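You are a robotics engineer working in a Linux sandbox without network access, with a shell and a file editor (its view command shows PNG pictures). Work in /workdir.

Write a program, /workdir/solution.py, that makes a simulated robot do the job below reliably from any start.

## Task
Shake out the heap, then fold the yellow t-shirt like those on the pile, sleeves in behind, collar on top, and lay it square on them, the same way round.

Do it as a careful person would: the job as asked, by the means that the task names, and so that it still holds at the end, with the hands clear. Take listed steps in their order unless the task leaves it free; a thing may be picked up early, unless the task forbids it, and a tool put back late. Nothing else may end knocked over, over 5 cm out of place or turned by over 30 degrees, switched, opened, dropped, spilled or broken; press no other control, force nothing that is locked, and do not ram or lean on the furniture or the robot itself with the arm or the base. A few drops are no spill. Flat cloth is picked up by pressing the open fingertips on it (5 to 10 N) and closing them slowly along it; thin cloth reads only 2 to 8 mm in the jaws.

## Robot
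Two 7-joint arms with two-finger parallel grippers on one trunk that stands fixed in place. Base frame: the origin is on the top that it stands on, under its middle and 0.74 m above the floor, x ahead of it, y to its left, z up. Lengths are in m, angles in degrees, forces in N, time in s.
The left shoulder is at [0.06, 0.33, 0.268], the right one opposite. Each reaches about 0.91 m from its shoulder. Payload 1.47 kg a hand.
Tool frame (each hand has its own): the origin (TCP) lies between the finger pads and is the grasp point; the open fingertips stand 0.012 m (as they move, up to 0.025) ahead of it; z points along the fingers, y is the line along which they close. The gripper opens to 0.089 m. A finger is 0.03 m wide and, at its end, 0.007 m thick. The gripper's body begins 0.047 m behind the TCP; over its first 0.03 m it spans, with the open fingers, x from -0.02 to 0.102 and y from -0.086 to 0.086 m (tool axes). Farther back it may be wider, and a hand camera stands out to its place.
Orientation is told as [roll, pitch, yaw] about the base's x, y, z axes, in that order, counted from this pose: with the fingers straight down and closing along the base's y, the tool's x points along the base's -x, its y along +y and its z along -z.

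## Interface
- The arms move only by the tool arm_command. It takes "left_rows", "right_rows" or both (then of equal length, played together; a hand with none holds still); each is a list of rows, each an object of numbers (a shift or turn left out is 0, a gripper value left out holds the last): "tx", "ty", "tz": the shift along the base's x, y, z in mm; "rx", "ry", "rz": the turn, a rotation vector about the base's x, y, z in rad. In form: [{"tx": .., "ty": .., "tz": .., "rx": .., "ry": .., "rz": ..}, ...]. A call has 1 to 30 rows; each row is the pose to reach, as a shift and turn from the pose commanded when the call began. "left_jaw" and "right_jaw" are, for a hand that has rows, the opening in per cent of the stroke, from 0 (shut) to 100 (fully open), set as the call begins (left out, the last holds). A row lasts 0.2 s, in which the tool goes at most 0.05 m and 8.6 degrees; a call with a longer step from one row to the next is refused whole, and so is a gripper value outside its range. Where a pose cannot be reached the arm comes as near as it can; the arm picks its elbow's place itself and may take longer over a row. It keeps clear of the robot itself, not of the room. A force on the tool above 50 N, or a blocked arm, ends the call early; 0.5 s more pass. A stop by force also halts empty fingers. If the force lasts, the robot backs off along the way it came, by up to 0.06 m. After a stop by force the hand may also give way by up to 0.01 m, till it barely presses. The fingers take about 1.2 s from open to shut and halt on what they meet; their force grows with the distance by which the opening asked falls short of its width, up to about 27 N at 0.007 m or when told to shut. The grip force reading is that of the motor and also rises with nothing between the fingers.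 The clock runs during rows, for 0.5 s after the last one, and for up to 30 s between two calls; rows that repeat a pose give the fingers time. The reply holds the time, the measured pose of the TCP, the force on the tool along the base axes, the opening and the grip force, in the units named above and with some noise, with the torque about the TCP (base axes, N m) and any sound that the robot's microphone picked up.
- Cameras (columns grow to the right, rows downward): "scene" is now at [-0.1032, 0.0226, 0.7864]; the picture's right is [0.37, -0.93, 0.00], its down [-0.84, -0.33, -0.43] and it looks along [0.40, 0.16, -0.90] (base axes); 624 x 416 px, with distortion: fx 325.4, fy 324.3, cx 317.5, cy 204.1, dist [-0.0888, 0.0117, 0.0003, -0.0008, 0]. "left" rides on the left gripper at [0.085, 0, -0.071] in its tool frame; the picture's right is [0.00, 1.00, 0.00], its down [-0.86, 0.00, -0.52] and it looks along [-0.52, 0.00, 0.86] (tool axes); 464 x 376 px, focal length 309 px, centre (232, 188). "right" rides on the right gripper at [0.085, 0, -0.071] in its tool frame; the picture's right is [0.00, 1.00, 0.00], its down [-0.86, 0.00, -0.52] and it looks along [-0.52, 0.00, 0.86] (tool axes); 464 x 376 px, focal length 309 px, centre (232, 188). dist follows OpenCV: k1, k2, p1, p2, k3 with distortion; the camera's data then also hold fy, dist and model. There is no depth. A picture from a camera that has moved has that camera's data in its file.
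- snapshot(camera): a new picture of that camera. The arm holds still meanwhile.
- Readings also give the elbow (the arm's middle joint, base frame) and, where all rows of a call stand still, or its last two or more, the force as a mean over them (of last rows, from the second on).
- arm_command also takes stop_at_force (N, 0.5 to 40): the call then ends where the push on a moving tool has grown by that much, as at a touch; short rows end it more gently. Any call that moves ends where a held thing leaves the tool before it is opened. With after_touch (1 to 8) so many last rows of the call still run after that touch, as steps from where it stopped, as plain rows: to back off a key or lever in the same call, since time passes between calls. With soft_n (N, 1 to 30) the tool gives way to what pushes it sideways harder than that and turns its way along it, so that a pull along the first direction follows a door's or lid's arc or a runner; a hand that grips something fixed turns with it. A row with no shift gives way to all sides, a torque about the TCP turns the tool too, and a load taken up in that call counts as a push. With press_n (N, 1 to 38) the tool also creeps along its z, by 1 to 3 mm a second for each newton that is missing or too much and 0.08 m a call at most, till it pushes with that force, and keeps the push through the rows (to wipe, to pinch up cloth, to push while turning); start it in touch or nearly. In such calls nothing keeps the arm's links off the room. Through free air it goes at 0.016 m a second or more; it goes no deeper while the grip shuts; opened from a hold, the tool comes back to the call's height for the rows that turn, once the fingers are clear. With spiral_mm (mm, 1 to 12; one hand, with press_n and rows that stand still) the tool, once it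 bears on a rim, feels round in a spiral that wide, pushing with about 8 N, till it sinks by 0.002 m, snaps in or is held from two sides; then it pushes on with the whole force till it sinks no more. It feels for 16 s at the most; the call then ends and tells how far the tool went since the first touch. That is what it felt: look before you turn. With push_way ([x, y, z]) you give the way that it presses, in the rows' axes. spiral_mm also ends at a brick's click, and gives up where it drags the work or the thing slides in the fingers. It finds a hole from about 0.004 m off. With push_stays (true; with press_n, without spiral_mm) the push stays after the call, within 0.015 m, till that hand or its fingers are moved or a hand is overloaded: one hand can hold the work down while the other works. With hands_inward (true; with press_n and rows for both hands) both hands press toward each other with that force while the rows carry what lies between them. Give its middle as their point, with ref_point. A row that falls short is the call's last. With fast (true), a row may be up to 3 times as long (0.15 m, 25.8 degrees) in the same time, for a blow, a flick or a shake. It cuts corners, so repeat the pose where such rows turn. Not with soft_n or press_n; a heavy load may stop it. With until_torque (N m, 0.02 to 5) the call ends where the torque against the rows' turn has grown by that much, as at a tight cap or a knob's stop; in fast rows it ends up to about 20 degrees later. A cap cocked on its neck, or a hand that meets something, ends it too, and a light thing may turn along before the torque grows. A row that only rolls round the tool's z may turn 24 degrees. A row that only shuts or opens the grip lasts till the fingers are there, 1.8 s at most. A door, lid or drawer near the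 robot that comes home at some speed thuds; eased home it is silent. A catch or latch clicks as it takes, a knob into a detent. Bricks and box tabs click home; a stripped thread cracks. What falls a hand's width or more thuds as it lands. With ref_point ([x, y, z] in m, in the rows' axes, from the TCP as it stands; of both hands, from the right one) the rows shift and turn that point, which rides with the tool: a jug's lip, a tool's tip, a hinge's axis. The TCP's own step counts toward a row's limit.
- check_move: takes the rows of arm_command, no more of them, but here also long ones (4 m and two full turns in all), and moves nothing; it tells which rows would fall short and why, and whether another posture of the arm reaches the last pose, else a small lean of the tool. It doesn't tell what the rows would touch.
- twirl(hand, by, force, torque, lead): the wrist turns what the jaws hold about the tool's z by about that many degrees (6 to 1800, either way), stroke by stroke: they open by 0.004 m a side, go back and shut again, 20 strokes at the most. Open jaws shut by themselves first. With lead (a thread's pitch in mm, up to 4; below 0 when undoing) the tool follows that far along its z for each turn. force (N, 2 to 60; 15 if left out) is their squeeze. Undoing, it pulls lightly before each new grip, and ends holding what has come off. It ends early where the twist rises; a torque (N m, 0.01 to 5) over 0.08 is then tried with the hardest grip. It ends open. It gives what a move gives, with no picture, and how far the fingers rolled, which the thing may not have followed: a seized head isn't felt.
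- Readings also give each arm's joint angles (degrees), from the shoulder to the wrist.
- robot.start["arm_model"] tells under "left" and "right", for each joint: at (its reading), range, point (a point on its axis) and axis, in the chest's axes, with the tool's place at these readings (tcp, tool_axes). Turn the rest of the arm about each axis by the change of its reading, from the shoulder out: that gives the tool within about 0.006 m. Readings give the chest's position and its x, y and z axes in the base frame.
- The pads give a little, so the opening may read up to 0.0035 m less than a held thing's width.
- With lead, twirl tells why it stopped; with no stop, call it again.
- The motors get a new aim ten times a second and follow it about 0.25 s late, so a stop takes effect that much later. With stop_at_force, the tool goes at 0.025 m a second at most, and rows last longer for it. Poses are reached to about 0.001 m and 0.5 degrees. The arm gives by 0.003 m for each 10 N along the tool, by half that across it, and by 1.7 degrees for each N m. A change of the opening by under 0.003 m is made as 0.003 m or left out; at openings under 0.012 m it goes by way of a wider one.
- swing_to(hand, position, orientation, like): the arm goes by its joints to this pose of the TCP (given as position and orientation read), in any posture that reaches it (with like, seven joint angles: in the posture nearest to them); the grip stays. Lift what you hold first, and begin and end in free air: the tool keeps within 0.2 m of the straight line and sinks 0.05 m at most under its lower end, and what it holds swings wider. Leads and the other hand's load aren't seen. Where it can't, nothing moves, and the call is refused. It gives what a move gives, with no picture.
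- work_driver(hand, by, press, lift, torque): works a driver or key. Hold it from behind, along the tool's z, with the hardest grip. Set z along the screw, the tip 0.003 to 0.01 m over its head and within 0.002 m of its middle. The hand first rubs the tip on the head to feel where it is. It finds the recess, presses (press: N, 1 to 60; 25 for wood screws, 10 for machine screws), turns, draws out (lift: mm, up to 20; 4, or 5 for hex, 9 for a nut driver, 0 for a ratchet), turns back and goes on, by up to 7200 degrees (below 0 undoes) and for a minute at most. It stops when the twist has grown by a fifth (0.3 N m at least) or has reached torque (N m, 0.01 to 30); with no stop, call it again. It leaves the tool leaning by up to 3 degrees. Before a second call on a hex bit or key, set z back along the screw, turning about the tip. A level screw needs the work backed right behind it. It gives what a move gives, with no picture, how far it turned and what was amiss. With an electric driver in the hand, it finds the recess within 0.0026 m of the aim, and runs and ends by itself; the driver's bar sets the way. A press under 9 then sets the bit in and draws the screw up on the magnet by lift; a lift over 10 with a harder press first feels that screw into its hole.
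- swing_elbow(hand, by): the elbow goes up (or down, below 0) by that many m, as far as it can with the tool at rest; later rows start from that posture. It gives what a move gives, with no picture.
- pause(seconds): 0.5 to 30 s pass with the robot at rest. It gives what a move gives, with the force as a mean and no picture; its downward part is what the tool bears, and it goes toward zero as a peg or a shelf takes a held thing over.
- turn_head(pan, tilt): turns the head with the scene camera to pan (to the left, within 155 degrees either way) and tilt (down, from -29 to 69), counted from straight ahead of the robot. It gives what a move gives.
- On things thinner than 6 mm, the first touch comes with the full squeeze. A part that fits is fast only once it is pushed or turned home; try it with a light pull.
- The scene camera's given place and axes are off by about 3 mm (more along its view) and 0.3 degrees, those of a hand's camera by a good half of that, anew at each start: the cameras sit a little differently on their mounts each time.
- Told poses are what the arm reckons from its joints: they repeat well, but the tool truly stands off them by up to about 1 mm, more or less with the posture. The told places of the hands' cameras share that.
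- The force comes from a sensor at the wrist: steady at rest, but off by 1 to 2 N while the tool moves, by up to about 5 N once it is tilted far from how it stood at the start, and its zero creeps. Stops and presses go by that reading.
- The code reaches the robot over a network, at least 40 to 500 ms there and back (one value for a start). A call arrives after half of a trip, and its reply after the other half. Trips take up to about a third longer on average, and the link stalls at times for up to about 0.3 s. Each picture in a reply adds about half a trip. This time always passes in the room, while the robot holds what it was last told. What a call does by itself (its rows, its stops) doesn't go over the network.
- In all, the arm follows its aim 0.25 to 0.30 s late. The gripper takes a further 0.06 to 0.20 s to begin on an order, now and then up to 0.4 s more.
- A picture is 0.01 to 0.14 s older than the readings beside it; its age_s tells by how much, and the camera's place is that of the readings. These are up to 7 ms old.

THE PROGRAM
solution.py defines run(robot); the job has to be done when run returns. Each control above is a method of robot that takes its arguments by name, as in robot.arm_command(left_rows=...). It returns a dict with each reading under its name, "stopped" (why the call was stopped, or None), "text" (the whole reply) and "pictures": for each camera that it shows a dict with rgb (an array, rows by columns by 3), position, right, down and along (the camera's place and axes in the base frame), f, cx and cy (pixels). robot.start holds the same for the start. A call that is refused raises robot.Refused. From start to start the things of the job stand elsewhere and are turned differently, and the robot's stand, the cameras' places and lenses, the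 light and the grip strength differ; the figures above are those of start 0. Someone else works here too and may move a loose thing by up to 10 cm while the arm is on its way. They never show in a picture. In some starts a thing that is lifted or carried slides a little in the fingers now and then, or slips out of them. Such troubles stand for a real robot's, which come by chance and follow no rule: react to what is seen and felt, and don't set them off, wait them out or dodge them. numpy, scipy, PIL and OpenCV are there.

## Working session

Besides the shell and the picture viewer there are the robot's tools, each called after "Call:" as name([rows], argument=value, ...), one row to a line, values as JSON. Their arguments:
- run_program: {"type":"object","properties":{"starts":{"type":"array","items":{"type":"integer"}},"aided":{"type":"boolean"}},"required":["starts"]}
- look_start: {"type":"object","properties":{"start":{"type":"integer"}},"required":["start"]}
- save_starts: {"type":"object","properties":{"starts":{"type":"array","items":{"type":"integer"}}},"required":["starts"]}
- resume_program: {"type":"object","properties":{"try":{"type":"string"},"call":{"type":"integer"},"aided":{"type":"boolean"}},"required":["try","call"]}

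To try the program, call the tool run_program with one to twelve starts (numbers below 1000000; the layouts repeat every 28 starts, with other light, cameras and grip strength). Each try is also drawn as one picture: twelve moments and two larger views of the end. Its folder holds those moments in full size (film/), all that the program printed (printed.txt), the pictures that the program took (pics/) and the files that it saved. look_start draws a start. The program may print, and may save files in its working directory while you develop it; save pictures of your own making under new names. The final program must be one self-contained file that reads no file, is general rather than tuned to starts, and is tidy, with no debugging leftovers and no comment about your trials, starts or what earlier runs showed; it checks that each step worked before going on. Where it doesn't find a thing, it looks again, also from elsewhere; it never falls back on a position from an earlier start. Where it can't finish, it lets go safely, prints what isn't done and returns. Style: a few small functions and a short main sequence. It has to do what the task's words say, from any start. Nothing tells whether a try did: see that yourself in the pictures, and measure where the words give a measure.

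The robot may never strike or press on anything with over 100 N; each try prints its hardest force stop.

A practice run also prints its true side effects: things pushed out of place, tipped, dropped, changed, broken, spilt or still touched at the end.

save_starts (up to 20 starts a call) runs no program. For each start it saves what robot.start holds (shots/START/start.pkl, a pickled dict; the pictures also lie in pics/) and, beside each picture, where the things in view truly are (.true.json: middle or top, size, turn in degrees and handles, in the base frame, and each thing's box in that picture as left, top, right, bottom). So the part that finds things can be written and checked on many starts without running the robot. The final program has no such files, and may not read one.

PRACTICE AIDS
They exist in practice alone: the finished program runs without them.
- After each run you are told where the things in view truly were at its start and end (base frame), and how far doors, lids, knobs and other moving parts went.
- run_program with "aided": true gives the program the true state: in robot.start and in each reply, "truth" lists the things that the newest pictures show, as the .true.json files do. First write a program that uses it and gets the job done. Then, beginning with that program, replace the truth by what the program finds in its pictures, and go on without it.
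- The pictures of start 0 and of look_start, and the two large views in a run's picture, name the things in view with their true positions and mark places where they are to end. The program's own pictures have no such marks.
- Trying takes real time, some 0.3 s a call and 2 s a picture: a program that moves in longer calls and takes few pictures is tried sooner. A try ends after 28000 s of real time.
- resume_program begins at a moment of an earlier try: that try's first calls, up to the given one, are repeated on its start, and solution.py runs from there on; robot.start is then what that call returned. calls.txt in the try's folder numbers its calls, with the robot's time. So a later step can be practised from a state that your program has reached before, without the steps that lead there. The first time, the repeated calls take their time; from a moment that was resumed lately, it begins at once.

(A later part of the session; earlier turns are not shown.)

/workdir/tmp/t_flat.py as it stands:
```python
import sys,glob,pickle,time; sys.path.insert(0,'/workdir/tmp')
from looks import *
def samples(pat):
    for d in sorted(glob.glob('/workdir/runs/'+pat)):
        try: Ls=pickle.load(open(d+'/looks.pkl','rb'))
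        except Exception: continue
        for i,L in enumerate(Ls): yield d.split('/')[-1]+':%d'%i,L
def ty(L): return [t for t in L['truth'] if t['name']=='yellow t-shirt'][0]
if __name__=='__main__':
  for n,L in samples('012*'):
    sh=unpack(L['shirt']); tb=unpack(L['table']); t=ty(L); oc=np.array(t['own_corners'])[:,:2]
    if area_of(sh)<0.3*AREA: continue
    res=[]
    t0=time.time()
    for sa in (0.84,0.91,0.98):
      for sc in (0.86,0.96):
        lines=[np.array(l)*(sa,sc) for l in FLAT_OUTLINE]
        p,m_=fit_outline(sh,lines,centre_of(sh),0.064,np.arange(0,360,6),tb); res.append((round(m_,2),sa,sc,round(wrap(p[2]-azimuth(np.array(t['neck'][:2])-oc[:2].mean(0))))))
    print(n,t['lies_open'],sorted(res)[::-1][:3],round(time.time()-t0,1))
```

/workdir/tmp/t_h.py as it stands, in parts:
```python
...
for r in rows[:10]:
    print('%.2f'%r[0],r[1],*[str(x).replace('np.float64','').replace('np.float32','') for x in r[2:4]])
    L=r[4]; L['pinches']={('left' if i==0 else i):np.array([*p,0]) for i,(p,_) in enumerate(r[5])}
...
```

View /workdir/tmp/b.png

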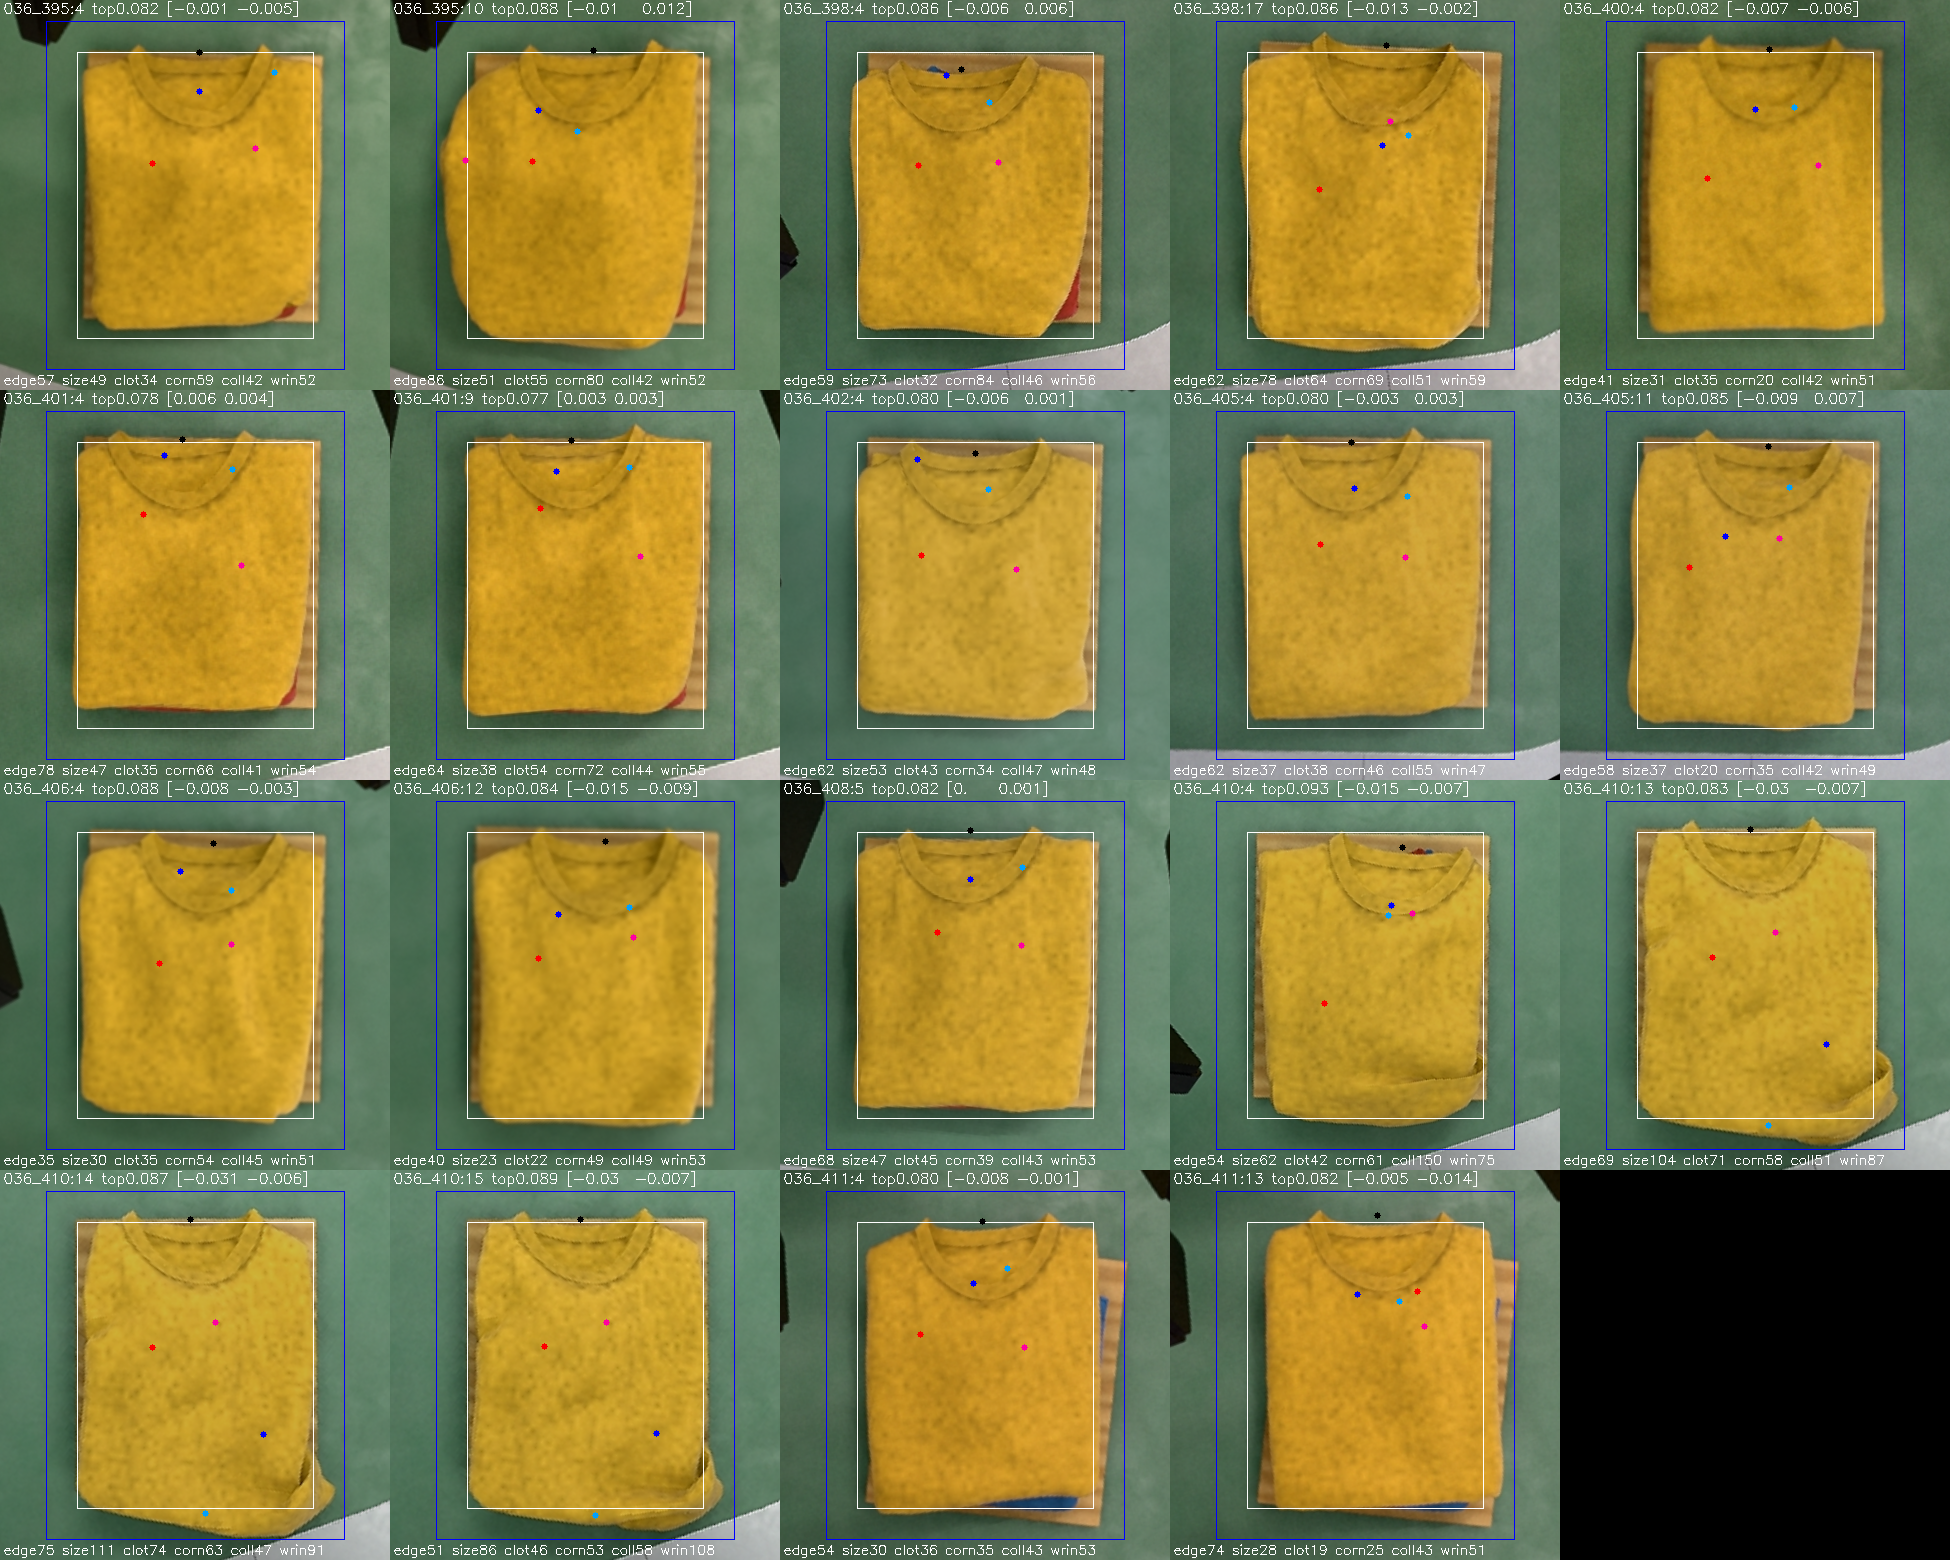

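```bash
cd /workdir && python3 tmp/seq.py '036*'; grep -h LOOK runs/036_start411/log.txt | cut -c1-260 | head -6;  python3 tmp/looks.py runs/036_start392 runs/036_start418
```

```text
392 0:a20 S0+S1 0.44 | 1:a59 H1+H0(hem) 0.27 | 2:a70 H1+N 0.36 | 3:a64 H1+H0(hem) !the hands cannot g | 4:a64 H1+H0(hem) !a move of the arms | 5:a60 | 6:a34 H1+N 0.43 | 7:a53 H0+S1(hem) 0.35 | 8:a82 MID | 9:a47 CREASE !the hands cannot g | 10:a47 CREASE !the hands cannot g | 11:a47 | 12:a28 ?+S0 0.39 | 13:a46 S1+H1(hem) 0.50 | 14:a63 S1+N !the hands cannot g | 15:a63 S1+N !the hands cannot g | 16:a63 | 17:a39 S1+H1 0.47 | 18:a70 !the shirt could no
395 0:a21 S0+S1 0.43 | 1:a63 H1+H0(hem) 0.30 | 2:a80 MID | 3:a52 CREASE | 4:a29 | 5:a37 N+H0 0.46 | 6:a62 H1+H0(hem) 0.28 | 7:a71 MID | 8:a47 CREASE !the hands cannot g | 9:a47 CREASE | 10:a33
398 0:a21 S0+S1 0.43 | 1:a65 H1+H0(hem) 0.29 | 2:a83 MID | 3:a53 CREASE | 4:a28 | 5:a38 ?+H0 0.45 | 6:a36 ?+H0 0.45 | 7:a36 ?+H0 0.45 | 8:a44 ?+H0 0.28 | 9:a65 ?+S0(hem) 0.37 | 10:a81 MID | 11:a55 ?+? 0.34 | 12:a63 ?+H1(hem) 0.31 | 13:a64 N+H1 0.42 | 14:a51 S1+H0 0.31 | 15:a83 MID | 16:a57 CREASE | 17:a32
400 0:a21 S0+S1 0.44 | 1:a70 H1+H0(hem) 0.29 | 2:a99 MID | 3:a56 CREASE | 4:a31 | 5:a36 ?+H1 0.36 | 6:a57 H0+H1(hem) 0.30 | 7:a96 H0+H1(hem)(down) 0.28 | 8:a88 MID | 9:a54 CREASE !the hands cannot g | 10:a54 CREASE !the hands cannot g | 11:a54 | 12:a29 ?+H0 0.36 | 13:a52 N+?(hem) !a move of the arms | 14:a51 S0+H0 0.47 | 15:a53 N+S1 0.33 | 16:a78 H1+H0(hem)(down) 0.30 | 17:a86 S0+H1(hem)(down) 0.33 | 18:a86 !the shirt could no
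401 0:a21 S0+S1 0.44 | 1:a64 H1+H0(hem) 0.28 | 2:a84 MID | 3:a51 CREASE | 4:a29 | 5:a38 N+H0 0.45 | 6:a69 H1+H0(hem) 0.29 | 7:a86 MID | 8:a52 CREASE | 9:a30
402 0:a21 S0+S1 0.43 | 1:a60 H1+H0(hem) 0.29 | 2:a82 MID | 3:a53 CREASE | 4:a28 | 5:a35 N+H0 0.45 | 6:a62 S0+H1 0.34 | 7:a78 H1+H0(hem) 0.26 | 8:a79 MID | 9:a60 S0+H0 0.49 | 10:a57 S1+H0 0.32 | 11:a69 N+S0 !a move of the arms | 12:a69 N+S0 !the hands cannot g | 13:a69 | 14:a35 S1+H1 0.47 | 15:a57 S0+H1 0.32 | 16:a81 H1+H0(hem)(down) 0.28 | 17:a74 N+S1 0.26 | 18:a66 !the shirt could no
405 0:a20 S0+S1 0.43 | 1:a60 H1+H0(hem) 0.29 | 2:a79 MID | 3:a54 CREASE | 4:a30 | 5:a32 N+H0 0.45 | 6:a56 H1+H0(hem) 0.27 | 7:a65 H1+N 0.40 | 8:a59 H0+S1(hem) 0.34 | 9:a83 MID | 10:a48 CREASE | 11:a30
406 0:a21 S0+S1 0.43 | 1:a66 H1+H0(hem) 0.30 | 2:a80 MID | 3:a51 CREASE | 4:a29 | 5:a36 N+H0 0.38 | 6:a63 MID | 7:a49 ?+S0 0.37 | 8:a43 H1+S0 0.33 | 9:a71 H1+H0(hem) 0.26 | 10:a92 MID | 11:a53 CREASE | 12:a30
408 0:a21 S0+S1 0.43 | 1:a65 H1+H0(hem) 0.30 | 2:a82 MID | 3:a53 | 4:a53 CREASE | 5:a29 | 6:a32 ?+H1 0.43 | 7:a47 ?+? 0.43 | 8:a42 ?+? 0.44 | 9:a48 ?+H0 0.28 | 10:a57 ?+?(hem) 0.34 | 11:a44 ?+N 0.46 | 12:a38 ?+? 0.46 | 13:a42 ?+? 0.27 | 14:a53 ?+N(hem) 0.37 | 15:a53 ?+S1 0.35 | 16:a59 ?+S0(hem) 0.40 | 17:a58 S1+N 0.21 | 18:a78 !the shirt could no
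410 0:a20 S0+S1 0.43 | 1:a64 H1+H0(hem) 0.29 | 2:a80 MID | 3:a51 CREASE | 4:a28 | 5:a35 N+H0 0.40 | 6:a62 S0+H1 0.34 | 7:a85 H1+H0(hem) 0.25 | 8:a63 H1+N(hem) 0.34 | 9:a47 H0+S1(hem) 0.31 | 10:a52 S0+S1 0.32 | 11:a77 MID | 12:a51 CREASE | 13:a33 | 14:a33 | 15:a33
411 0:a21 S0+S1 0.43 | 1:a59 H1+H0(hem) 0.29 | 2:a85 MID | 3:a53 CREASE | 4:a30 | 5:a31 N+H0 0.43 | 6:a60 S0+H1(hem) 0.34 | 7:a84 MID | 8:a57 S0+? 0.40 !the cloth slipped  | 9:a37 S0+S1 0.42 | 10:a66 H1+H0(hem) 0.28 | 11:a84 MID | 12:a52 CREASE | 13:a31
418 0:a21 S0+S1 0.44 | 1:a59 H1+H0(hem) 0.30 | 2:a85 MID | 3:a34 H1+? 0.29 | 4:a54 ?+H1 0.34 | 5:a43 ?+N 0.26 | 6:a46 ?+?(hem) !the fingers did no | 7:a46 H1+? 0.36 | 8:a74 H1+H0(hem) 0.31 | 9:a81 MID | 10:a34 H1+? 0.29 | 11:a54 ?+H1 0.40 | 12:a63 S1+H0(hem) 0.36 | 13:a71 N+S0 0.30 | 14:a79 S0+H1(hem) 0.34 | 15:a82 MID | 16:a57 S0+? 0.39 | 17:a52 S0+H1 0.33 | 18:a76 !the shirt could no
[11 22 r37] LOOK 0 area 0.21 pile [0.366, 0.137, 128.0] {'top_z': 0.073, 'lies_open': 0.21} [('red', [0.361, 0.139], 127), ('blue', [0.365, 0.156], 125), ('bamb', [0.359, 0.146], 126)]
[36 78 r414] LOOK 1 area 0.59 pile [0.366, 0.137, 128.0] {'top_z': 0.067, 'lies_open': 0.59} [('red', [0.361, 0.139], 127), ('blue', [0.365, 0.156], 125), ('bamb', [0.359, 0.146], 126)]
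[61 133 r797] LOOK 2 area 0.85 pile [0.366, 0.137, 128.0] {'top_z': 0.076, 'lies_open': 0.85} [('red', [0.338, 0.15], 132), ('blue', [0.365, 0.156], 125), ('bamb', [0.359, 0.146], 126)]
[89 192 r1124] LOOK 3 area 0.53 pile [0.34, 0.146, 132.5] {'top_z': 0.047, 'lies_open': 0.52} [('red', [0.338, 0.15], 132), ('blue', [0.365, 0.156], 125), ('bamb', [0.359, 0.146], 126)]
[125 267 r1617] LOOK 4 area 0.30 pile [0.34, 0.146, 132.0] {'top_z': 0.08, 'lies_open': 0.3} [('red', [0.338, 0.15], 132), ('blue', [0.365, 0.156], 125), ('bamb', [0.359, 0.146], 126)]
[145 311 r2026] LOOK 5 area 0.31 pile [0.34, 0.146, 132.0] {'top_z': 0.077, 'lies_open': 0.31} [('red', [0.338, 0.15], 132), ('blue', [0.366, 0.156], 125), ('bamb', [0.359, 0.146], 126)]
```

View /workdir/tmp/a.png

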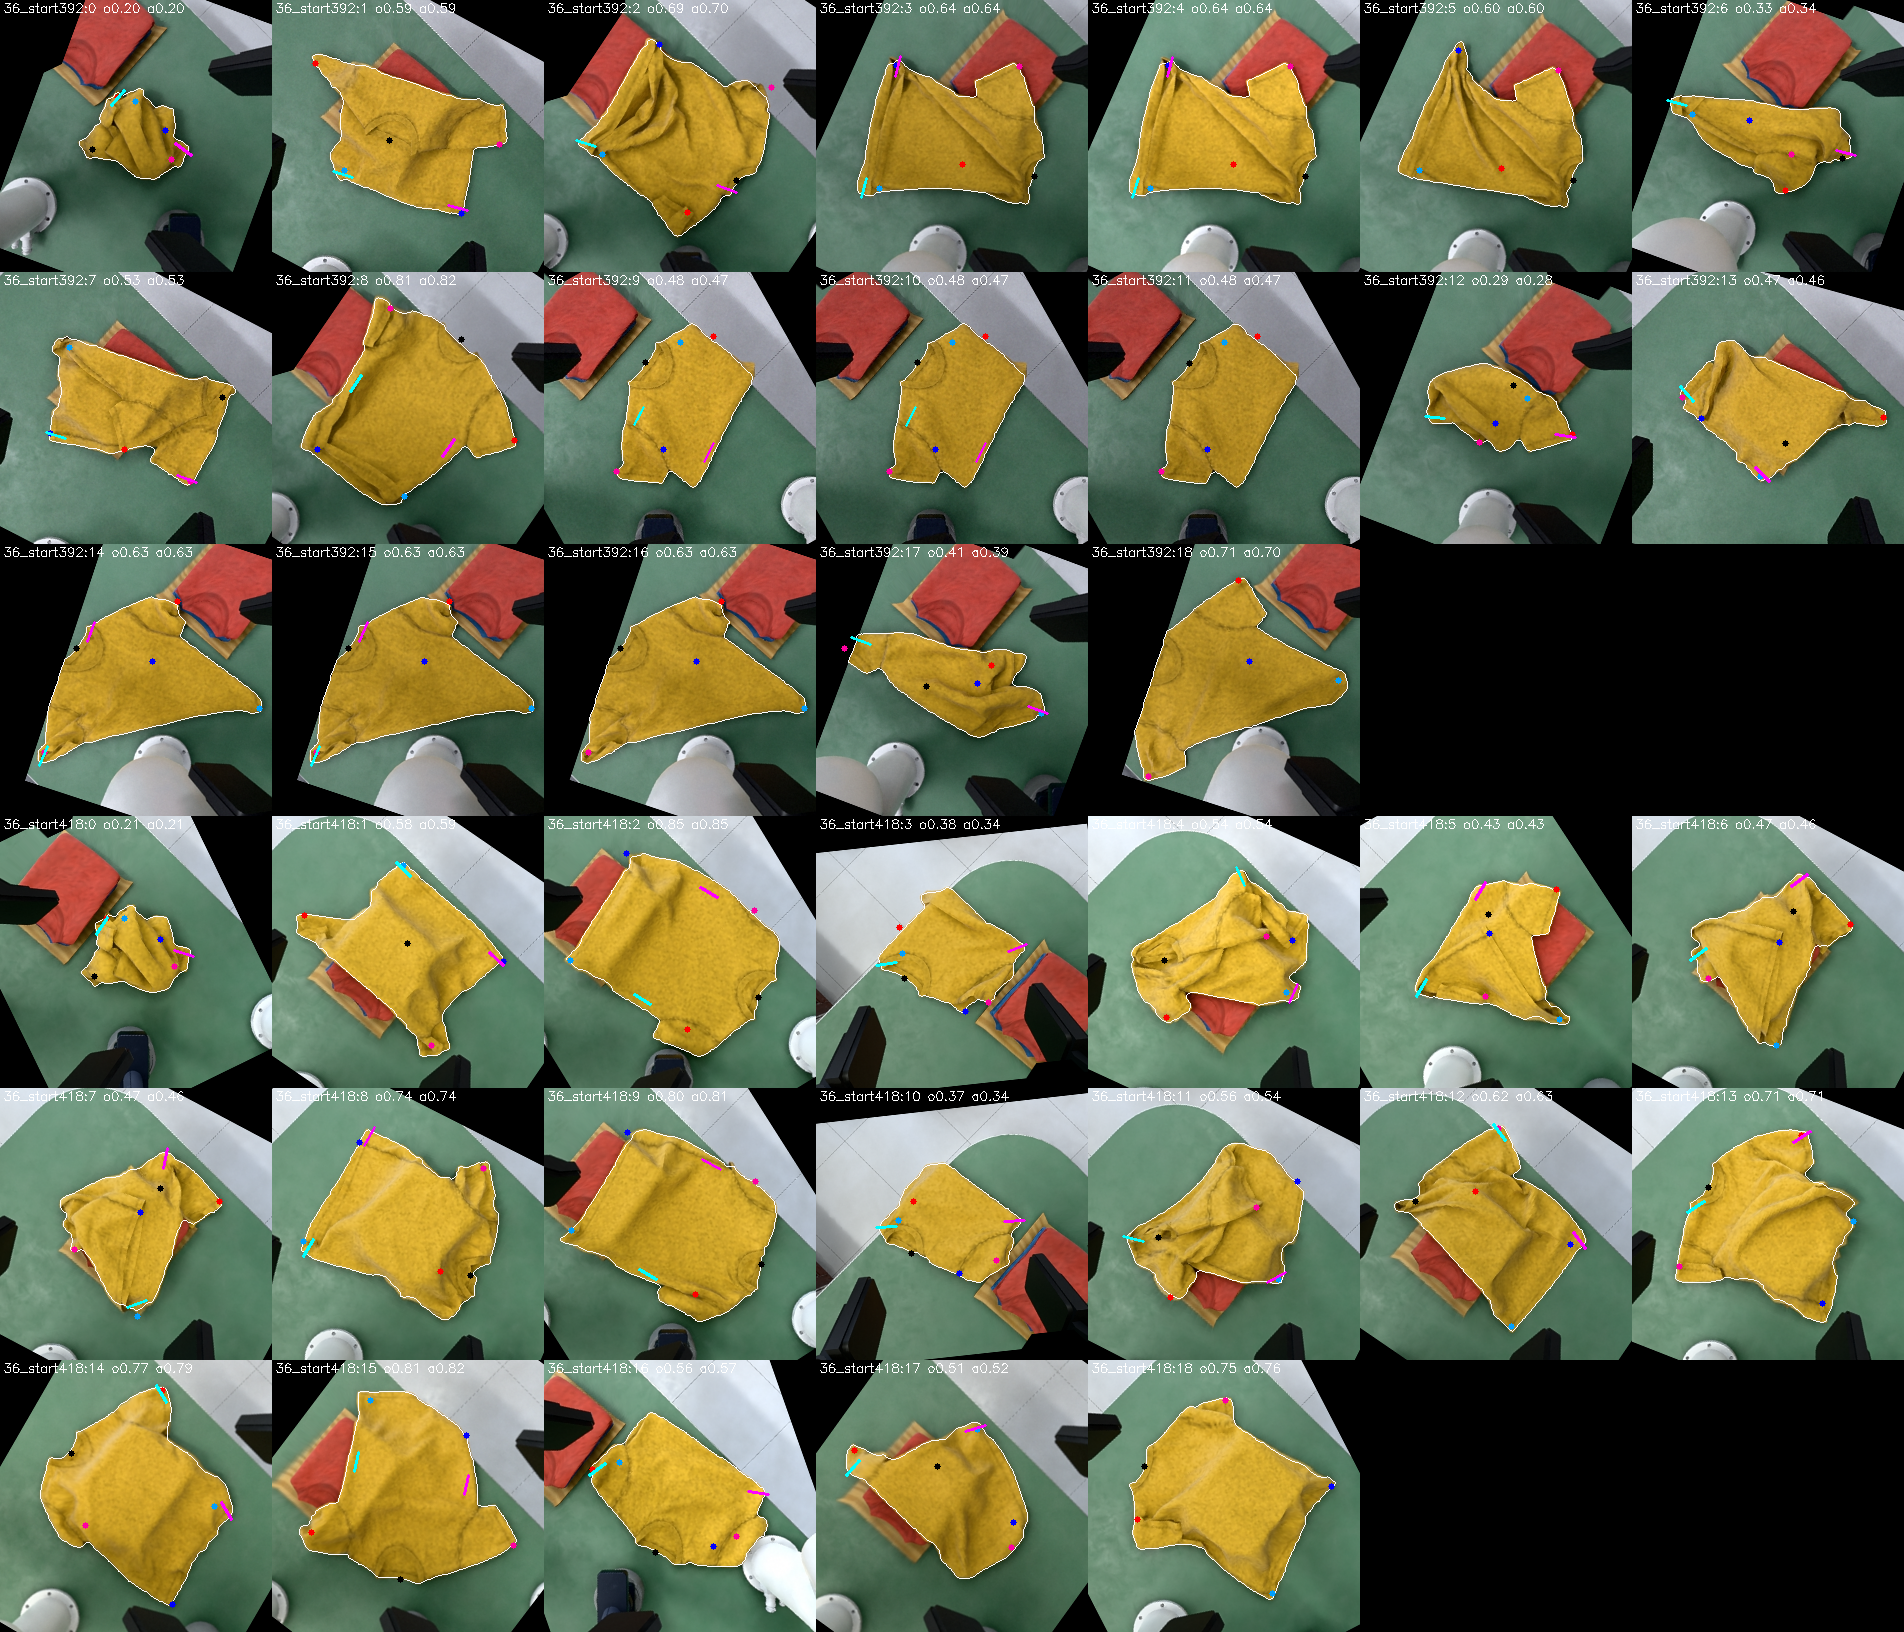

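```bash
cd /workdir && sed 's/np.float64//g' runs/036_start392/log.txt | awk '/LOOK 1 /,/LOOK 5 /' | cut -c1-330; echo; sed 's/np.float64//g' runs/036_start392/log.txt | awk '/LOOK 8 /,/LOOK 10 /' | cut -c1-330
```

```text
[36 81 r498] LOOK 1 area 0.59 pile [0.453, 0.174, 140.0] {'top_z': 0.068, 'lies_open': 0.59} [('red', [0.451, 0.178], 139), ('blue', [0.446, 0.191], 136), ('bamb', [0.449, 0.185], 138)]
[36 81 r498] find_flat -> [None, False]
[36 81 r499] choose_corners -> [{'left': [0.3, 0.292], 'right': [0.226, 0.039]}, np.True_]
[36 81 r499] TAKE {'left': [0.3, 0.292, 73.657], 'right': [0.226, 0.039, 73.657]} 90
[45 100 r639] closed {'left': (0.0029, (0.004)), 'right': (0.0032, (0.003))}
[45 100 r639] after pinch l [0.302, 0.291, 0.004, -16.301, 0.3, -0.4] gap=0.0029 F=[-0.7, -1.7, 7.6] q=[58, -27, -64, 171, -50, 31, 26] | r [0.227, 0.042, 0.003, -16.3, 0.14, 0.48] gap=0.0032 F=[0.8, 1.8, 6.6] q=[61, 11, 5, 143, -2, 26, 83] |
[47 105 r688]   TEXT swing_elbow ['left hand out of reach, approached as far as the arm can: row 1']
[49 107 r704] after pull_taut l [0.366, 0.128, 0.496, -16.3, 0.0, 0.0] gap=0.0025 F=[-0.4, -1.0, -0.1] q=[73, -11, -32, 76, -6, 113, 23] | r [0.291, -0.129, 0.496, -16.4, 0.0, 0.0] gap=0.0029 F=[0.4, 0.9, -0.3] q=[50, -21, -6, 87, -2, 113, 60] |
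[50 110 r729] plan_lay -> [[0.38, 0.15, 60.0], 1]
[51 117 r786] before let_go l [0.259, 0.208, 0.07, 60.088, 0.0, 0.0] gap=0.0025 F=[0.5, -0.7, 0.2] q=[51, -40, -24, 172, -21, 47, 106] | r [0.491, 0.074, 0.07, 59.989, 0.0, 0.0] gap=0.0029 F=[-0.7, 0.6, -0.2] q=[69, 35, -31, 96, 21, 55, -30] |
[61 137 r845] LOOK 2 area 0.70 pile [0.453, 0.174, 140.0] {'top_z': 0.081, 'lies_open': 0.69} [('red', [0.451, 0.178], 139), ('blue', [0.446, 0.191], 136), ('bamb', [0.449, 0.185], 138)]
[61 137 r845] fit_outline -> [[0.292, 0.02, 237.0], 0.659]
[61 137 r845] find_seam -> [[0.142, -0.019], 0.553]
[61 137 r845] fit_outline -> [[0.315, -0.005, 316.5], 0.512]
[61 137 r845] find_seam -> [[0.12, -0.021], 0.315]
[61 137 r845] fit_outline -> [[0.325, -0.014, 316.5], 0.508]
[61 137 r846] find_seam -> [[0.11, 0.001], 0.304]
[61 137 r846] find_flat -> [None, False]
[61 137 r846] choose_corners -> [{'left': [0.278, 0.229], 'right': [0.177, -0.082]}, np.False_]
[61 137 r846] TAKE {'left': [0.278, 0.229, 72.0], 'right': [0.177, -0.082, 72.0]} 90
[70 155 r997] closed {'left': (0.0, (0.005)), 'right': (0.0044, (0.004))}
[75 166 r1125] closed {'left': (0.0021, (0.006))}
[75 166 r1125] after pinch l [0.281, 0.222, 0.006, -18.001, 0.193, -0.378] gap=0.0021 F=[-0.7, -0.2, 6.8] q=[-11, -21, 48, 172, 37, 26, -16] | r [0.18, -0.077, 0.004, -18.1, 0.06, 0.506] gap=0.0044 F=[-0.2, -1.3, 8.7] q=[-1, -24, 78, 164, 51, 31, 47] |
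[77 171 r1173]   TEXT swing_elbow ['left hand out of reach, approached as far as the arm can: row 1']
[77 171 r1173] elbows [[-18.0, -12.0, 38.0, 76.0], [-1.0, -29.0, 22.0, 91.0]] [[-18.0, -12.0, 38.0, 77.0], [-1.0, -29.0, 22.0, 91.0]]
[79 173 r1198] after pull_taut l [0.385, 0.169, 0.496, -18.1, 0.0, 0.0] gap=0.0021 F=[-0.3, -0.8, -0.1] q=[-19, -13, 35, 78, 8, 113, 0] | r [0.271, -0.174, 0.496, -18.0, 0.0, 0.0] gap=0.0040 F=[0.2, 0.6, -0.5] q=[-1, -31, 19, 92, 11, 117, 39] |
[80 176 r1230] plan_lay -> [[0.22, 0.33, 5.0], -1]
[82 187 r1347] before let_go l [0.204, 0.51, 0.01, 5.339, 0.0, 0.0] gap=0.0021 F=[0.2, -1.1, 0.9] q=[-51, -22, 0, 177, 0, 25, -45] | r [0.236, 0.15, 0.01, 5.439, 0.0, 0.0] gap=0.0036 F=[0.1, 0.9, 1.3] q=[35, 30, 36, 118, -28, 40, 84] |
[92 204 r1418] LOOK 3 area 0.64 pile [0.453, 0.174, 140.0] {'top_z': 0.064, 'lies_open': 0.64} [('red', [0.455, 0.176], 140), ('blue', [0.449, 0.188], 137), ('bamb', [0.449, 0.185], 138)]
[92 204 r1418] fit_outline -> [[0.306, 0.304, 258.0], 0.546]
[92 204 r1419] find_seam -> [[0.091, -0.004], 0.601]
[92 204 r1419] fit_outline -> [[0.282, 0.3, 256.5], 0.543]
[92 204 r1419] find_seam -> [[0.152, 0.014], 0.62]
[92 204 r1419] fit_outline -> [[0.284, 0.313, 103.5], 0.389]
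[92 204 r1419] find_seam -> [[0.147, -0.012], 0.513]
[92 204 r1419] find_flat -> [None, False]
[92 204 r1419] choose_corners -> [{'left': [0.205, 0.496], 'right': [0.473, 0.422]}, np.True_]
[92 204 r1419] TAKE {'left': [0.205, 0.496, 164.447], 'right': [0.473, 0.422, 164.447]} 90
[97 212 r1437]   TEXT check_move ['right hand would fall short: row 1 (row 1: the arm is stretched; short by 0.008 m and 2.0 degrees; another posture of the arm reaches the last pose)']
[103 226 r1464]   TEXT check_move ['right hand would fall short: row 1 (row 1: the arm is stretched; short by 0.009 m and 2.0 degrees; another posture of the arm reaches the last pose)']
[105 235 r1476] SETBACK ('the hands cannot get to the cloth',) ['run:1031', 'fold:1016', 'shake_out:751', 'take:1115', 'take:575', 'hover_over:543']
[105 235 r1476] before put_down l [0.18, 0.68, 0.301, 69.8, -0.035, -0.094] gap=0.0312 F=[-0.2, 0.0, 0.4] q=[-68, -21, -2, 122, -1, 79, 0] | r [0.181, -0.681, 0.3, -70.2, 0.094, 0.034] gap=0.0308 F=[0.2, -0.2, 0.0] q=[-68, -21, -2, 122, -1, 79, 0] |
[117 251 r1501] LOOK 4 area 0.64 pile [0.453, 0.174, 140.0] {'top_z': 0.064, 'lies_open': 0.64} [('red', [0.455, 0.176], 140), ('blue', [0.449, 0.188], 137), ('bamb', [0.449, 0.185], 138)]
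[117 251 r1502] fit_outline -> [[0.305, 0.302, 257.0], 0.546]
[117 251 r1502] find_seam -> [[0.16, -0.016], 0.567]
[117 251 r1502] fit_outline -> [[0.284, 0.298, 258.0], 0.542]
[117 251 r1502] find_seam -> [[0.153, 0.008], 0.561]
[117 251 r1502] fit_outline -> [[0.283, 0.312, 104.0], 0.386]
[117 251 r1502] find_seam -> [[0.127, -0.031], 0.538]
[117 251 r1502] find_flat -> [None, False]
[117 251 r1502] choose_corners -> [{'left': [0.206, 0.496], 'right': [0.471, 0.419]}, np.True_]
[117 251 r1502] TAKE {'left': [0.206, 0.496, 163.995], 'right': [0.471, 0.419, 163.995]} 90
[126 265 r1550] REFUSED arm_command  row 1 steps farther than a row can; nothing moved
[126 265 r1550] closed {'left': (0.0312, (0.004)), 'right': (0.0315, (0.016))}
[127 265 r1551] REFUSED arm_command  row 1 steps farther than a row can; nothing moved
[128 265 r1553] REFUSED arm_command  row 1 steps farther than a row can; nothing moved
[128 265 r1553] SETBACK ('a move of the arms fell short',) ['take:577', 'g:1080', 'pinch:569', 'shift:236', 'move:233', 'play:215']
[128 265 r1553] before put_down l [0.207, 0.496, 0.004, 73.678, -1.662, -2.119] gap=0.0312 F=[-0.3, -1.6, 7.3] q=[-80, -24, 43, 175, 34, 30, 3] | r [0.477, 0.431, 0.016, 73.875, 23.373, 43.28] gap=0.0315 F=[-0.3, -1.4, 4.9] q=[56, 77, 7, 51, -25, 4, 5] |
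[133 271 r1607] REFUSED arm_command  row 1 steps farther than a row can; nothing moved
[134 271 r1608] REFUSED arm_command  row 1 steps farther than a row can; nothing moved
[134 271 r1608] SETBACK ('a move of the arms fell short',) ['fold:1023', 'g:1080', 'put_down:654', 'shift:236', 'move:233', 'play:215']
[135 271 r1609] REFUSED arm_command  row 1 steps farther than a row can; nothing moved
[135 271 r1609] SETBACK ('a move of the arms fell short',) ['fold:1023', 'g:1080', 'put_down:655', 'withdraw:614', 'move:233', 'play:215']
[141 285 r1649] LOOK 5 area 0.60 pile [0.453, 0.174, 140.0] {'top_z': 0.063, 'lies_open': 0.6} [('red', [0.456, 0.176], 140), ('blue', [0.449, 0.188], 137), ('bamb', [0.453, 0.182], 139)]

[210 429 r2473] LOOK 8 area 0.82 pile [0.453, 0.174, 140.0] {'top_z': 0.072, 'lies_open': 0.81} [('red', [0.456, 0.176], 140), ('blue', [0.449, 0.188], 137), ('bamb', [0.453, 0.182], 139)]
[210 429 r2474] fit_outline -> [[0.288, 0.047, 325.0], 0.435]
[210 429 r2474] find_seam -> [[0.167, -0.005], 0.941]
[210 429 r2474] fit_outline -> [[0.302, 0.043, 325.0], 0.494]
[210 429 r2474] find_seam -> [[0.153, -0.009], 0.938]
[210 429 r2474] fit_outline -> [[0.31, 0.031, 325.0], 0.445]
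[210 429 r2474] find_seam -> [[0.14, -0.005], 0.942]
[210 429 r2474] find_flat -> [[0.297, 0.047, 325.0], False]
[210 429 r2474] middle_pinches -> [{'left': [0.364, 0.143, 325.0], 'right': [0.221, -0.061, 325.0]}, 4.0]
[210 429 r2474] middle_pinches -> [{'left': [0.364, 0.143, 325.0], 'right': [0.221, -0.061, 325.0]}, 4.0]
[210 429 r2474] plan_lay -> [[0.25, -0.13, 60.0], -1.0]
[210 429 r2474] TAKE {'left': [0.364, 0.143, 325.0], 'right': [0.221, -0.061, 325.0]} 150.0
[219 451 r2654] closed {'left': (0.0036, (0.051)), 'right': (0.0047, (0.002))}
[219 451 r2654] after pinch l [0.365, 0.143, 0.051, -125.0, 0.139, 0.025] gap=0.0036 F=[-1.6, -0.2, 8.7] q=[44, -5, -12, 151, -2, 34, -92] | r [0.223, -0.059, 0.002, 55.1, 0.057, 0.082] gap=0.0047 F=[0.6, -0.8, 7.8] q=[-10, -7, 72, 160, 16, 23, -7] |
[221 456 r2698]   TEXT swing_elbow ['right hand out of reach, approached as far as the arm can: row 1']
[221 456 r2698] elbows [[42.0, -24.0, -9.0, 122.0], [10.0, -41.0, 33.0, 127.0]] [[42.0, -24.0, -9.0, 122.0], [45.0, -32.0, 10.0, 128.0]]
[223 458 r2721] after pull_taut l [0.373, 0.157, 0.313, -124.9, 0.0, 0.0] gap=0.0036 F=[-0.4, -0.4, -0.1] q=[42, -24, -10, 122, -4, 82, -92] | r [0.213, -0.075, 0.313, 55.2, 0.0, 0.0] gap=0.0047 F=[0.6, 0.1, -0.4] q=[45, -36, 10, 130, 6, 86, -2] |
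[225 468 r2815] before let_go l [0.128, -0.06, 0.01, -30.186, -2.255, -4.337] gap=0.0032 F=[0.2, 0.2, 1.9] q=[20, 13, 56, 148, -18, 22, 61] | r [0.372, -0.2, 0.01, 149.914, 2.255, 4.337] gap=0.0047 F=[-0.1, 0.2, -0.1] q=[41, -2, -19, 159, 7, 19, -134] |
[232 479 r2858] fit_outline -> [[0.456, 0.177, 140.0], 0.892]
[232 479 r2858] find_seam -> [[0.044, -0.003], 1.0]
[232 479 r2858] find_seam -> [[0.039, 0.026], 0.288]
[235 487 r2873] LOOK 9 area 0.47 pile [0.453, 0.174, 140.0] {'top_z': 0.027, 'lies_open': 0.48} [('red', [0.456, 0.176], 140), ('blue', [0.449, 0.188], 137), ('bamb', [0.453, 0.182], 139)]
[235 487 r2873] fit_outline -> [[0.235, -0.154, 62.5], 0.697]
[235 487 r2873] find_seam -> [[0.164, -0.025], 0.959]
[235 487 r2873] find_half -> [0.246, -0.159, 62.5]
[235 487 r2873] find_flat -> [None, False]
[238 492 r2883] fit_outline -> [[0.462, 0.174, 140.0], 0.916]
[238 492 r2883] find_seam -> [[0.045, 0.014], 1.0]
[238 492 r2883] find_seam -> [[0.043, -0.002], 0.366]
[238 492 r2883] TAKE {'left': [0.253, 0.044, 152.5], 'right': [0.174, -0.11, 152.5]} 140.0
[242 497 r2895] REFUSED swing_to {'hand': 'right', 'position': [0.174, -0.11, 0.184], 'orientation': [0.0, 0.0, -117.5], 'like': [62.745, 0.0, 0.0, 100.0, 0.0, 80.0, 0.245]} it found no way there; nothing moved
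[243 501 r2900] SETBACK ('the hands cannot get to the cloth',) ['run:1031', 'fold:1012', 'lay_on_pile:890', 'take:1115', 'take:575', 'hover_over:543']
[243 501 r2900] before put_down l [0.18, 0.68, 0.3, 70.3, -0.067, -0.188] gap=0.0448 F=[-0.2, 0.0, 0.2] q=[-69, -21, -2, 122, -1, 79, 0] | r [0.18, -0.68, 0.3, -70.0, -0.06, -0.128] gap=0.0445 F=[0.3, -0.2, -0.1] q=[-69, -21, -2, 122, -1, 79, 0] |
[252 509 r2914] fit_outline -> [[0.456, 0.177, 140.0], 0.891]
[252 509 r2914] find_seam -> [[0.043, 0.0], 0.992]
[252 509 r2914] find_seam -> [[0.049, 0.033], 0.277]
[255 516 r2925] LOOK 10 area 0.47 pile [0.462, 0.174, 140.0] {'top_z': 0.027, 'lies_open': 0.48} [('red', [0.461, 0.177], 139), ('blue', [0.454, 0.19], 137), ('bamb', [0.457, 0.183], 138)]
```

```bash
cd /workdir && sed 's/np.float64//g' runs/036_start418/log.txt | awk '/LOOK 2 /,/LOOK 3 /' | cut -c1-300; echo;  sed 's/np.float64//g' runs/034_start362/log.txt | awk '/LOOK 2 /,/LOOK 3 /' | grep -E "plan_lay|TAKE"| cut -c1-300; echo; sed 's/np.float64//g' runs/036_start411/log.txt | awk '/LOOK 1 /,/LOOK 2 /' | cut -c1-300;  sed 's/np.float64//g' runs/035_start383/log.txt | awk '/LOOK 1 /,/LOOK 2 /' | cut -c1-300; grep -h "plan_lay\|before let_go" runs/034_start364/log.txt | cut -c1-200 | sed -n 3,4p
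```

```text
[62 141 r829] LOOK 2 area 0.85 pile [0.358, 0.145, 141.5] {'top_z': 0.066, 'lies_open': 0.85} [('red', [0.354, 0.148], 141), ('blue', [0.347, 0.16], 138), ('bamb', [0.351, 0.155], 140)]
[62 141 r830] fit_outline -> [[0.259, -0.055, 238.5], 0.529]
[62 141 r830] find_seam -> [[0.12, 0.006], 0.969]
[62 141 r830] fit_outline -> [[0.271, -0.035, 239.0], 0.66]
[62 141 r830] find_seam -> [[0.143, 0.005], 0.969]
[62 141 r830] fit_outline -> [[0.265, -0.036, 238.0], 0.717]
[62 141 r830] find_seam -> [[0.139, 0.014], 0.972]
[62 141 r830] find_flat -> [[0.277, -0.018, 238.0], False]
[62 141 r830] middle_pinches -> [{'left': [0.161, 0.055, 238.0], 'right': [0.396, -0.092, 238.0]}, 0.654]
[62 141 r830] middle_pinches -> [{'left': [0.161, 0.055, 238.0], 'right': [0.396, -0.092, 238.0]}, 0.654]
[62 141 r831] plan_lay -> [[0.57, 0.36, -40.0], 1.0]
[62 141 r831] TAKE {'left': [0.161, 0.055, 238.0], 'right': [0.396, -0.092, 238.0]} 50.0
[71 161 r965] closed {'left': (0.0063, (0.002)), 'right': (0.0041, (0.003))}
[71 161 r965] after pinch l [0.162, 0.053, 0.002, -32.1, 0.276, 0.063] gap=0.0063 F=[1.0, 0.1, 7.0] q=[2, -18, 77, 162, 40, 27, 9] | r [0.398, -0.091, 0.003, 148.0, 0.106, 0.17] gap=0.0041 F=[-0.3, 0.0, 8.0] q=[34, 12, 1, 141, -1, 27, -112] |
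[73 166 r1044]   TEXT swing_elbow ['left hand out of reach, approached as far as the arm can: row 1']
[73 166 r1044] elbows [[17.0, -47.0, 33.0, 129.0], [33.0, -13.0, 2.0, 113.0]] [[60.0, -36.0, 6.0, 131.0], [33.0, -13.0, 2.0, 113.0]]
[75 168 r1087] after pull_taut l [0.157, 0.056, 0.313, -32.1, 0.0, 0.0] gap=0.0059 F=[0.0, -0.1, -0.2] q=[60, -37, 7, 131, 4, 86, 34] | r [0.4, -0.094, 0.313, 148.1, 0.0, 0.0] gap=0.0041 F=[-0.5, 0.1, -0.3] q=[32, -13, 2, 113, 1, 80, -114] |
[77 179 r1224] before let_go l [0.662, 0.469, 0.01, -130.177, 0.0, 0.0] gap=0.0048 F=[-0.2, -0.5, 0.4] q=[118, -87, -91, 85, -87, 88, -107] | r [0.478, 0.251, 0.01, 50.023, 0.0, 0.0] gap=0.0041 F=[0.2, 0.9, 0.7] q=[49, 58, 8, 62, -9, 54, 8] |
[84 194 r1308] fit_outline -> [[0.364, 0.156, 142.0], 0.918]
[84 194 r1308] find_seam -> [[0.043, -0.002], 0.991]
[84 194 r1308] find_seam -> [[0.051, 0.024], 0.37]
[87 199 r1320] LOOK 3 area 0.34 pile [0.358, 0.145, 141.5] {'top_z': 0.059, 'lies_open': 0.38} [('red', [0.354, 0.148], 141), ('blue', [0.347, 0.16], 138), ('bamb', [0.351, 0.155], 140)]

[61 157 r738] plan_lay -> [[0.3, -0.17, -35.0], 1.0]
[61 157 r738] TAKE {'left': [0.171, 0.072, 236.5], 'right': [0.404, -0.082, 236.5]} 55.0

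[36 78 r414] LOOK 1 area 0.59 pile [0.366, 0.137, 128.0] {'top_z': 0.067, 'lies_open': 0.59} [('red', [0.361, 0.139], 127), ('blue', [0.365, 0.156], 125), ('bamb', [0.359, 0.146], 126)]
[36 78 r414] find_flat -> [None, False]
[36 78 r414] choose_corners -> [{'left': [0.564, 0.175], 'right': [0.415, -0.057]}, np.True_]
[36 78 r414] TAKE {'left': [0.564, 0.175, 57.193], 'right': [0.415, -0.057, 57.193]} 90
[45 96 r524] closed {'left': (0.0024, (0.004)), 'right': (0.0043, (0.002))}
[45 96 r524] after pinch l [0.566, 0.175, 0.004, -32.9, 0.03, -0.138] gap=0.0024 F=[-1.9, -0.8, 9.0] q=[3, 29, 14, 115, -11, 37, -8] | r [0.417, -0.056, 0.002, -33.0, 0.218, 0.335] gap=0.0043 F=[0.8, 0.9, 7.7] q=[37, 17, 0, 133, 0, 29, 70] |
[48 102 r648] after pull_taut l [0.377, 0.135, 0.495, -20.1, 0.0, 0.0] gap=0.0024 F=[-0.5, -0.8, -0.3] q=[2, -10, 24, 76, 4, 112, 8] | r [0.279, -0.138, 0.495, -19.8, 0.0, 0.0] gap=0.0041 F=[0.7, 0.9, -0.5] q=[41, -23, 0, 89, 0, 114, 61] |
[49 104 r671] plan_lay -> [[0.39, 0.14, 60.0], 1]
[51 114 r752] before let_go l [0.262, 0.208, 0.07, 59.693, 0.0, 0.0] gap=0.0024 F=[0.7, -0.3, 0.2] q=[-4, -45, 43, 171, 38, 52, 64] | r [0.513, 0.063, 0.07, 59.993, 0.0, 0.0] gap=0.0041 F=[-0.5, 0.4, -0.1] q=[64, 36, -28, 93, 20, 55, -31] |
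[61 133 r797] LOOK 2 area 0.85 pile [0.366, 0.137, 128.0] {'top_z': 0.076, 'lies_open': 0.85} [('red', [0.338, 0.15], 132), ('blue', [0.365, 0.156], 125), ('bamb', [0.359, 0.146], 126)]
[36 87 r393] LOOK 1 area 0.57 pile [0.361, 0.135, 127.5] {'top_z': 0.069, 'lies_open': 0.55} [('red', [0.361, 0.139], 127), ('blue', [0.365, 0.156], 125), ('bamb', [0.359, 0.146], 126)]
[36 87 r393] find_flat -> [None, False]
[36 87 r393] choose_corners -> [{'left': [0.56, 0.166], 'right': [0.398, -0.068]}, np.True_]
[36 87 r393] TAKE {'left': [0.56, 0.166, 55.341], 'right': [0.398, -0.068, 55.341]} 90
[45 103 r450] closed {'left': (0.0035, (0.004)), 'right': (0.0025, (0.003))}
[45 103 r450] after pinch l [0.561, 0.166, 0.004, -34.8, -0.032, -0.221] gap=0.0035 F=[-1.1, -0.9, 7.0] q=[4, 29, 15, 115, -11, 37, -9] | r [0.4, -0.067, 0.003, -34.599, 0.423, 0.437] gap=0.0025 F=[0.9, 1.5, 8.0] q=[35, 14, 2, 138, -1, 28, 73] |
[48 109 r506] after pull_taut l [0.377, 0.135, 0.495, -20.6, 0.0, 0.0] gap=0.0032 F=[-0.4, -1.1, -0.4] q=[3, -9, 24, 76, 3, 112, 8] | r [0.279, -0.137, 0.495, -20.401, 0.0, 0.0] gap=0.0025 F=[0.4, 1.0, -0.2] q=[39, -23, 1, 89, 1, 114, 61] |
[49 112 r529] plan_lay -> [[0.39, 0.15, 60.0], 1]
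[51 122 r600] before let_go l [0.257, 0.209, 0.07, 59.199, 0.0, 0.0] gap=0.0032 F=[1.1, -0.9, 0.0] q=[-4, -47, 43, 171, 38, 54, 63] | r [0.507, 0.065, 0.07, 59.398, 0.0, 0.0] gap=0.0025 F=[-1.3, 0.4, -0.5] q=[60, 34, -22, 94, 16, 55, -28] |
[61 144 r650] LOOK 2 area 0.84 pile [0.361, 0.135, 127.5] {'top_z': 0.064, 'lies_open': 0.85} [('red', [0.361, 0.139], 127), ('blue', [0.365, 0.156], 125), ('bamb', [0.359, 0.146], 126)]
[50 110 r503] plan_lay -> [[0.39, 0.14, 60.0], 1]
[52 118 r555] before let_go l [0.255, 0.2, 0.07, 59.634, 0.0, 0.0] gap=0.0031 F=[0.9, -0.5, -0.2] q=[51, -39, -22, 172, -19, 46, 107] | r [0.51, 0.053, 0.07, 59.735, 0.0, 0.0] gap=0.0025 F=[-1.2, -0.1
```

```bash
cd /workdir && python3 tmp/looks.py runs/036_start410 runs/036_start408
```

```text
(no output)
```

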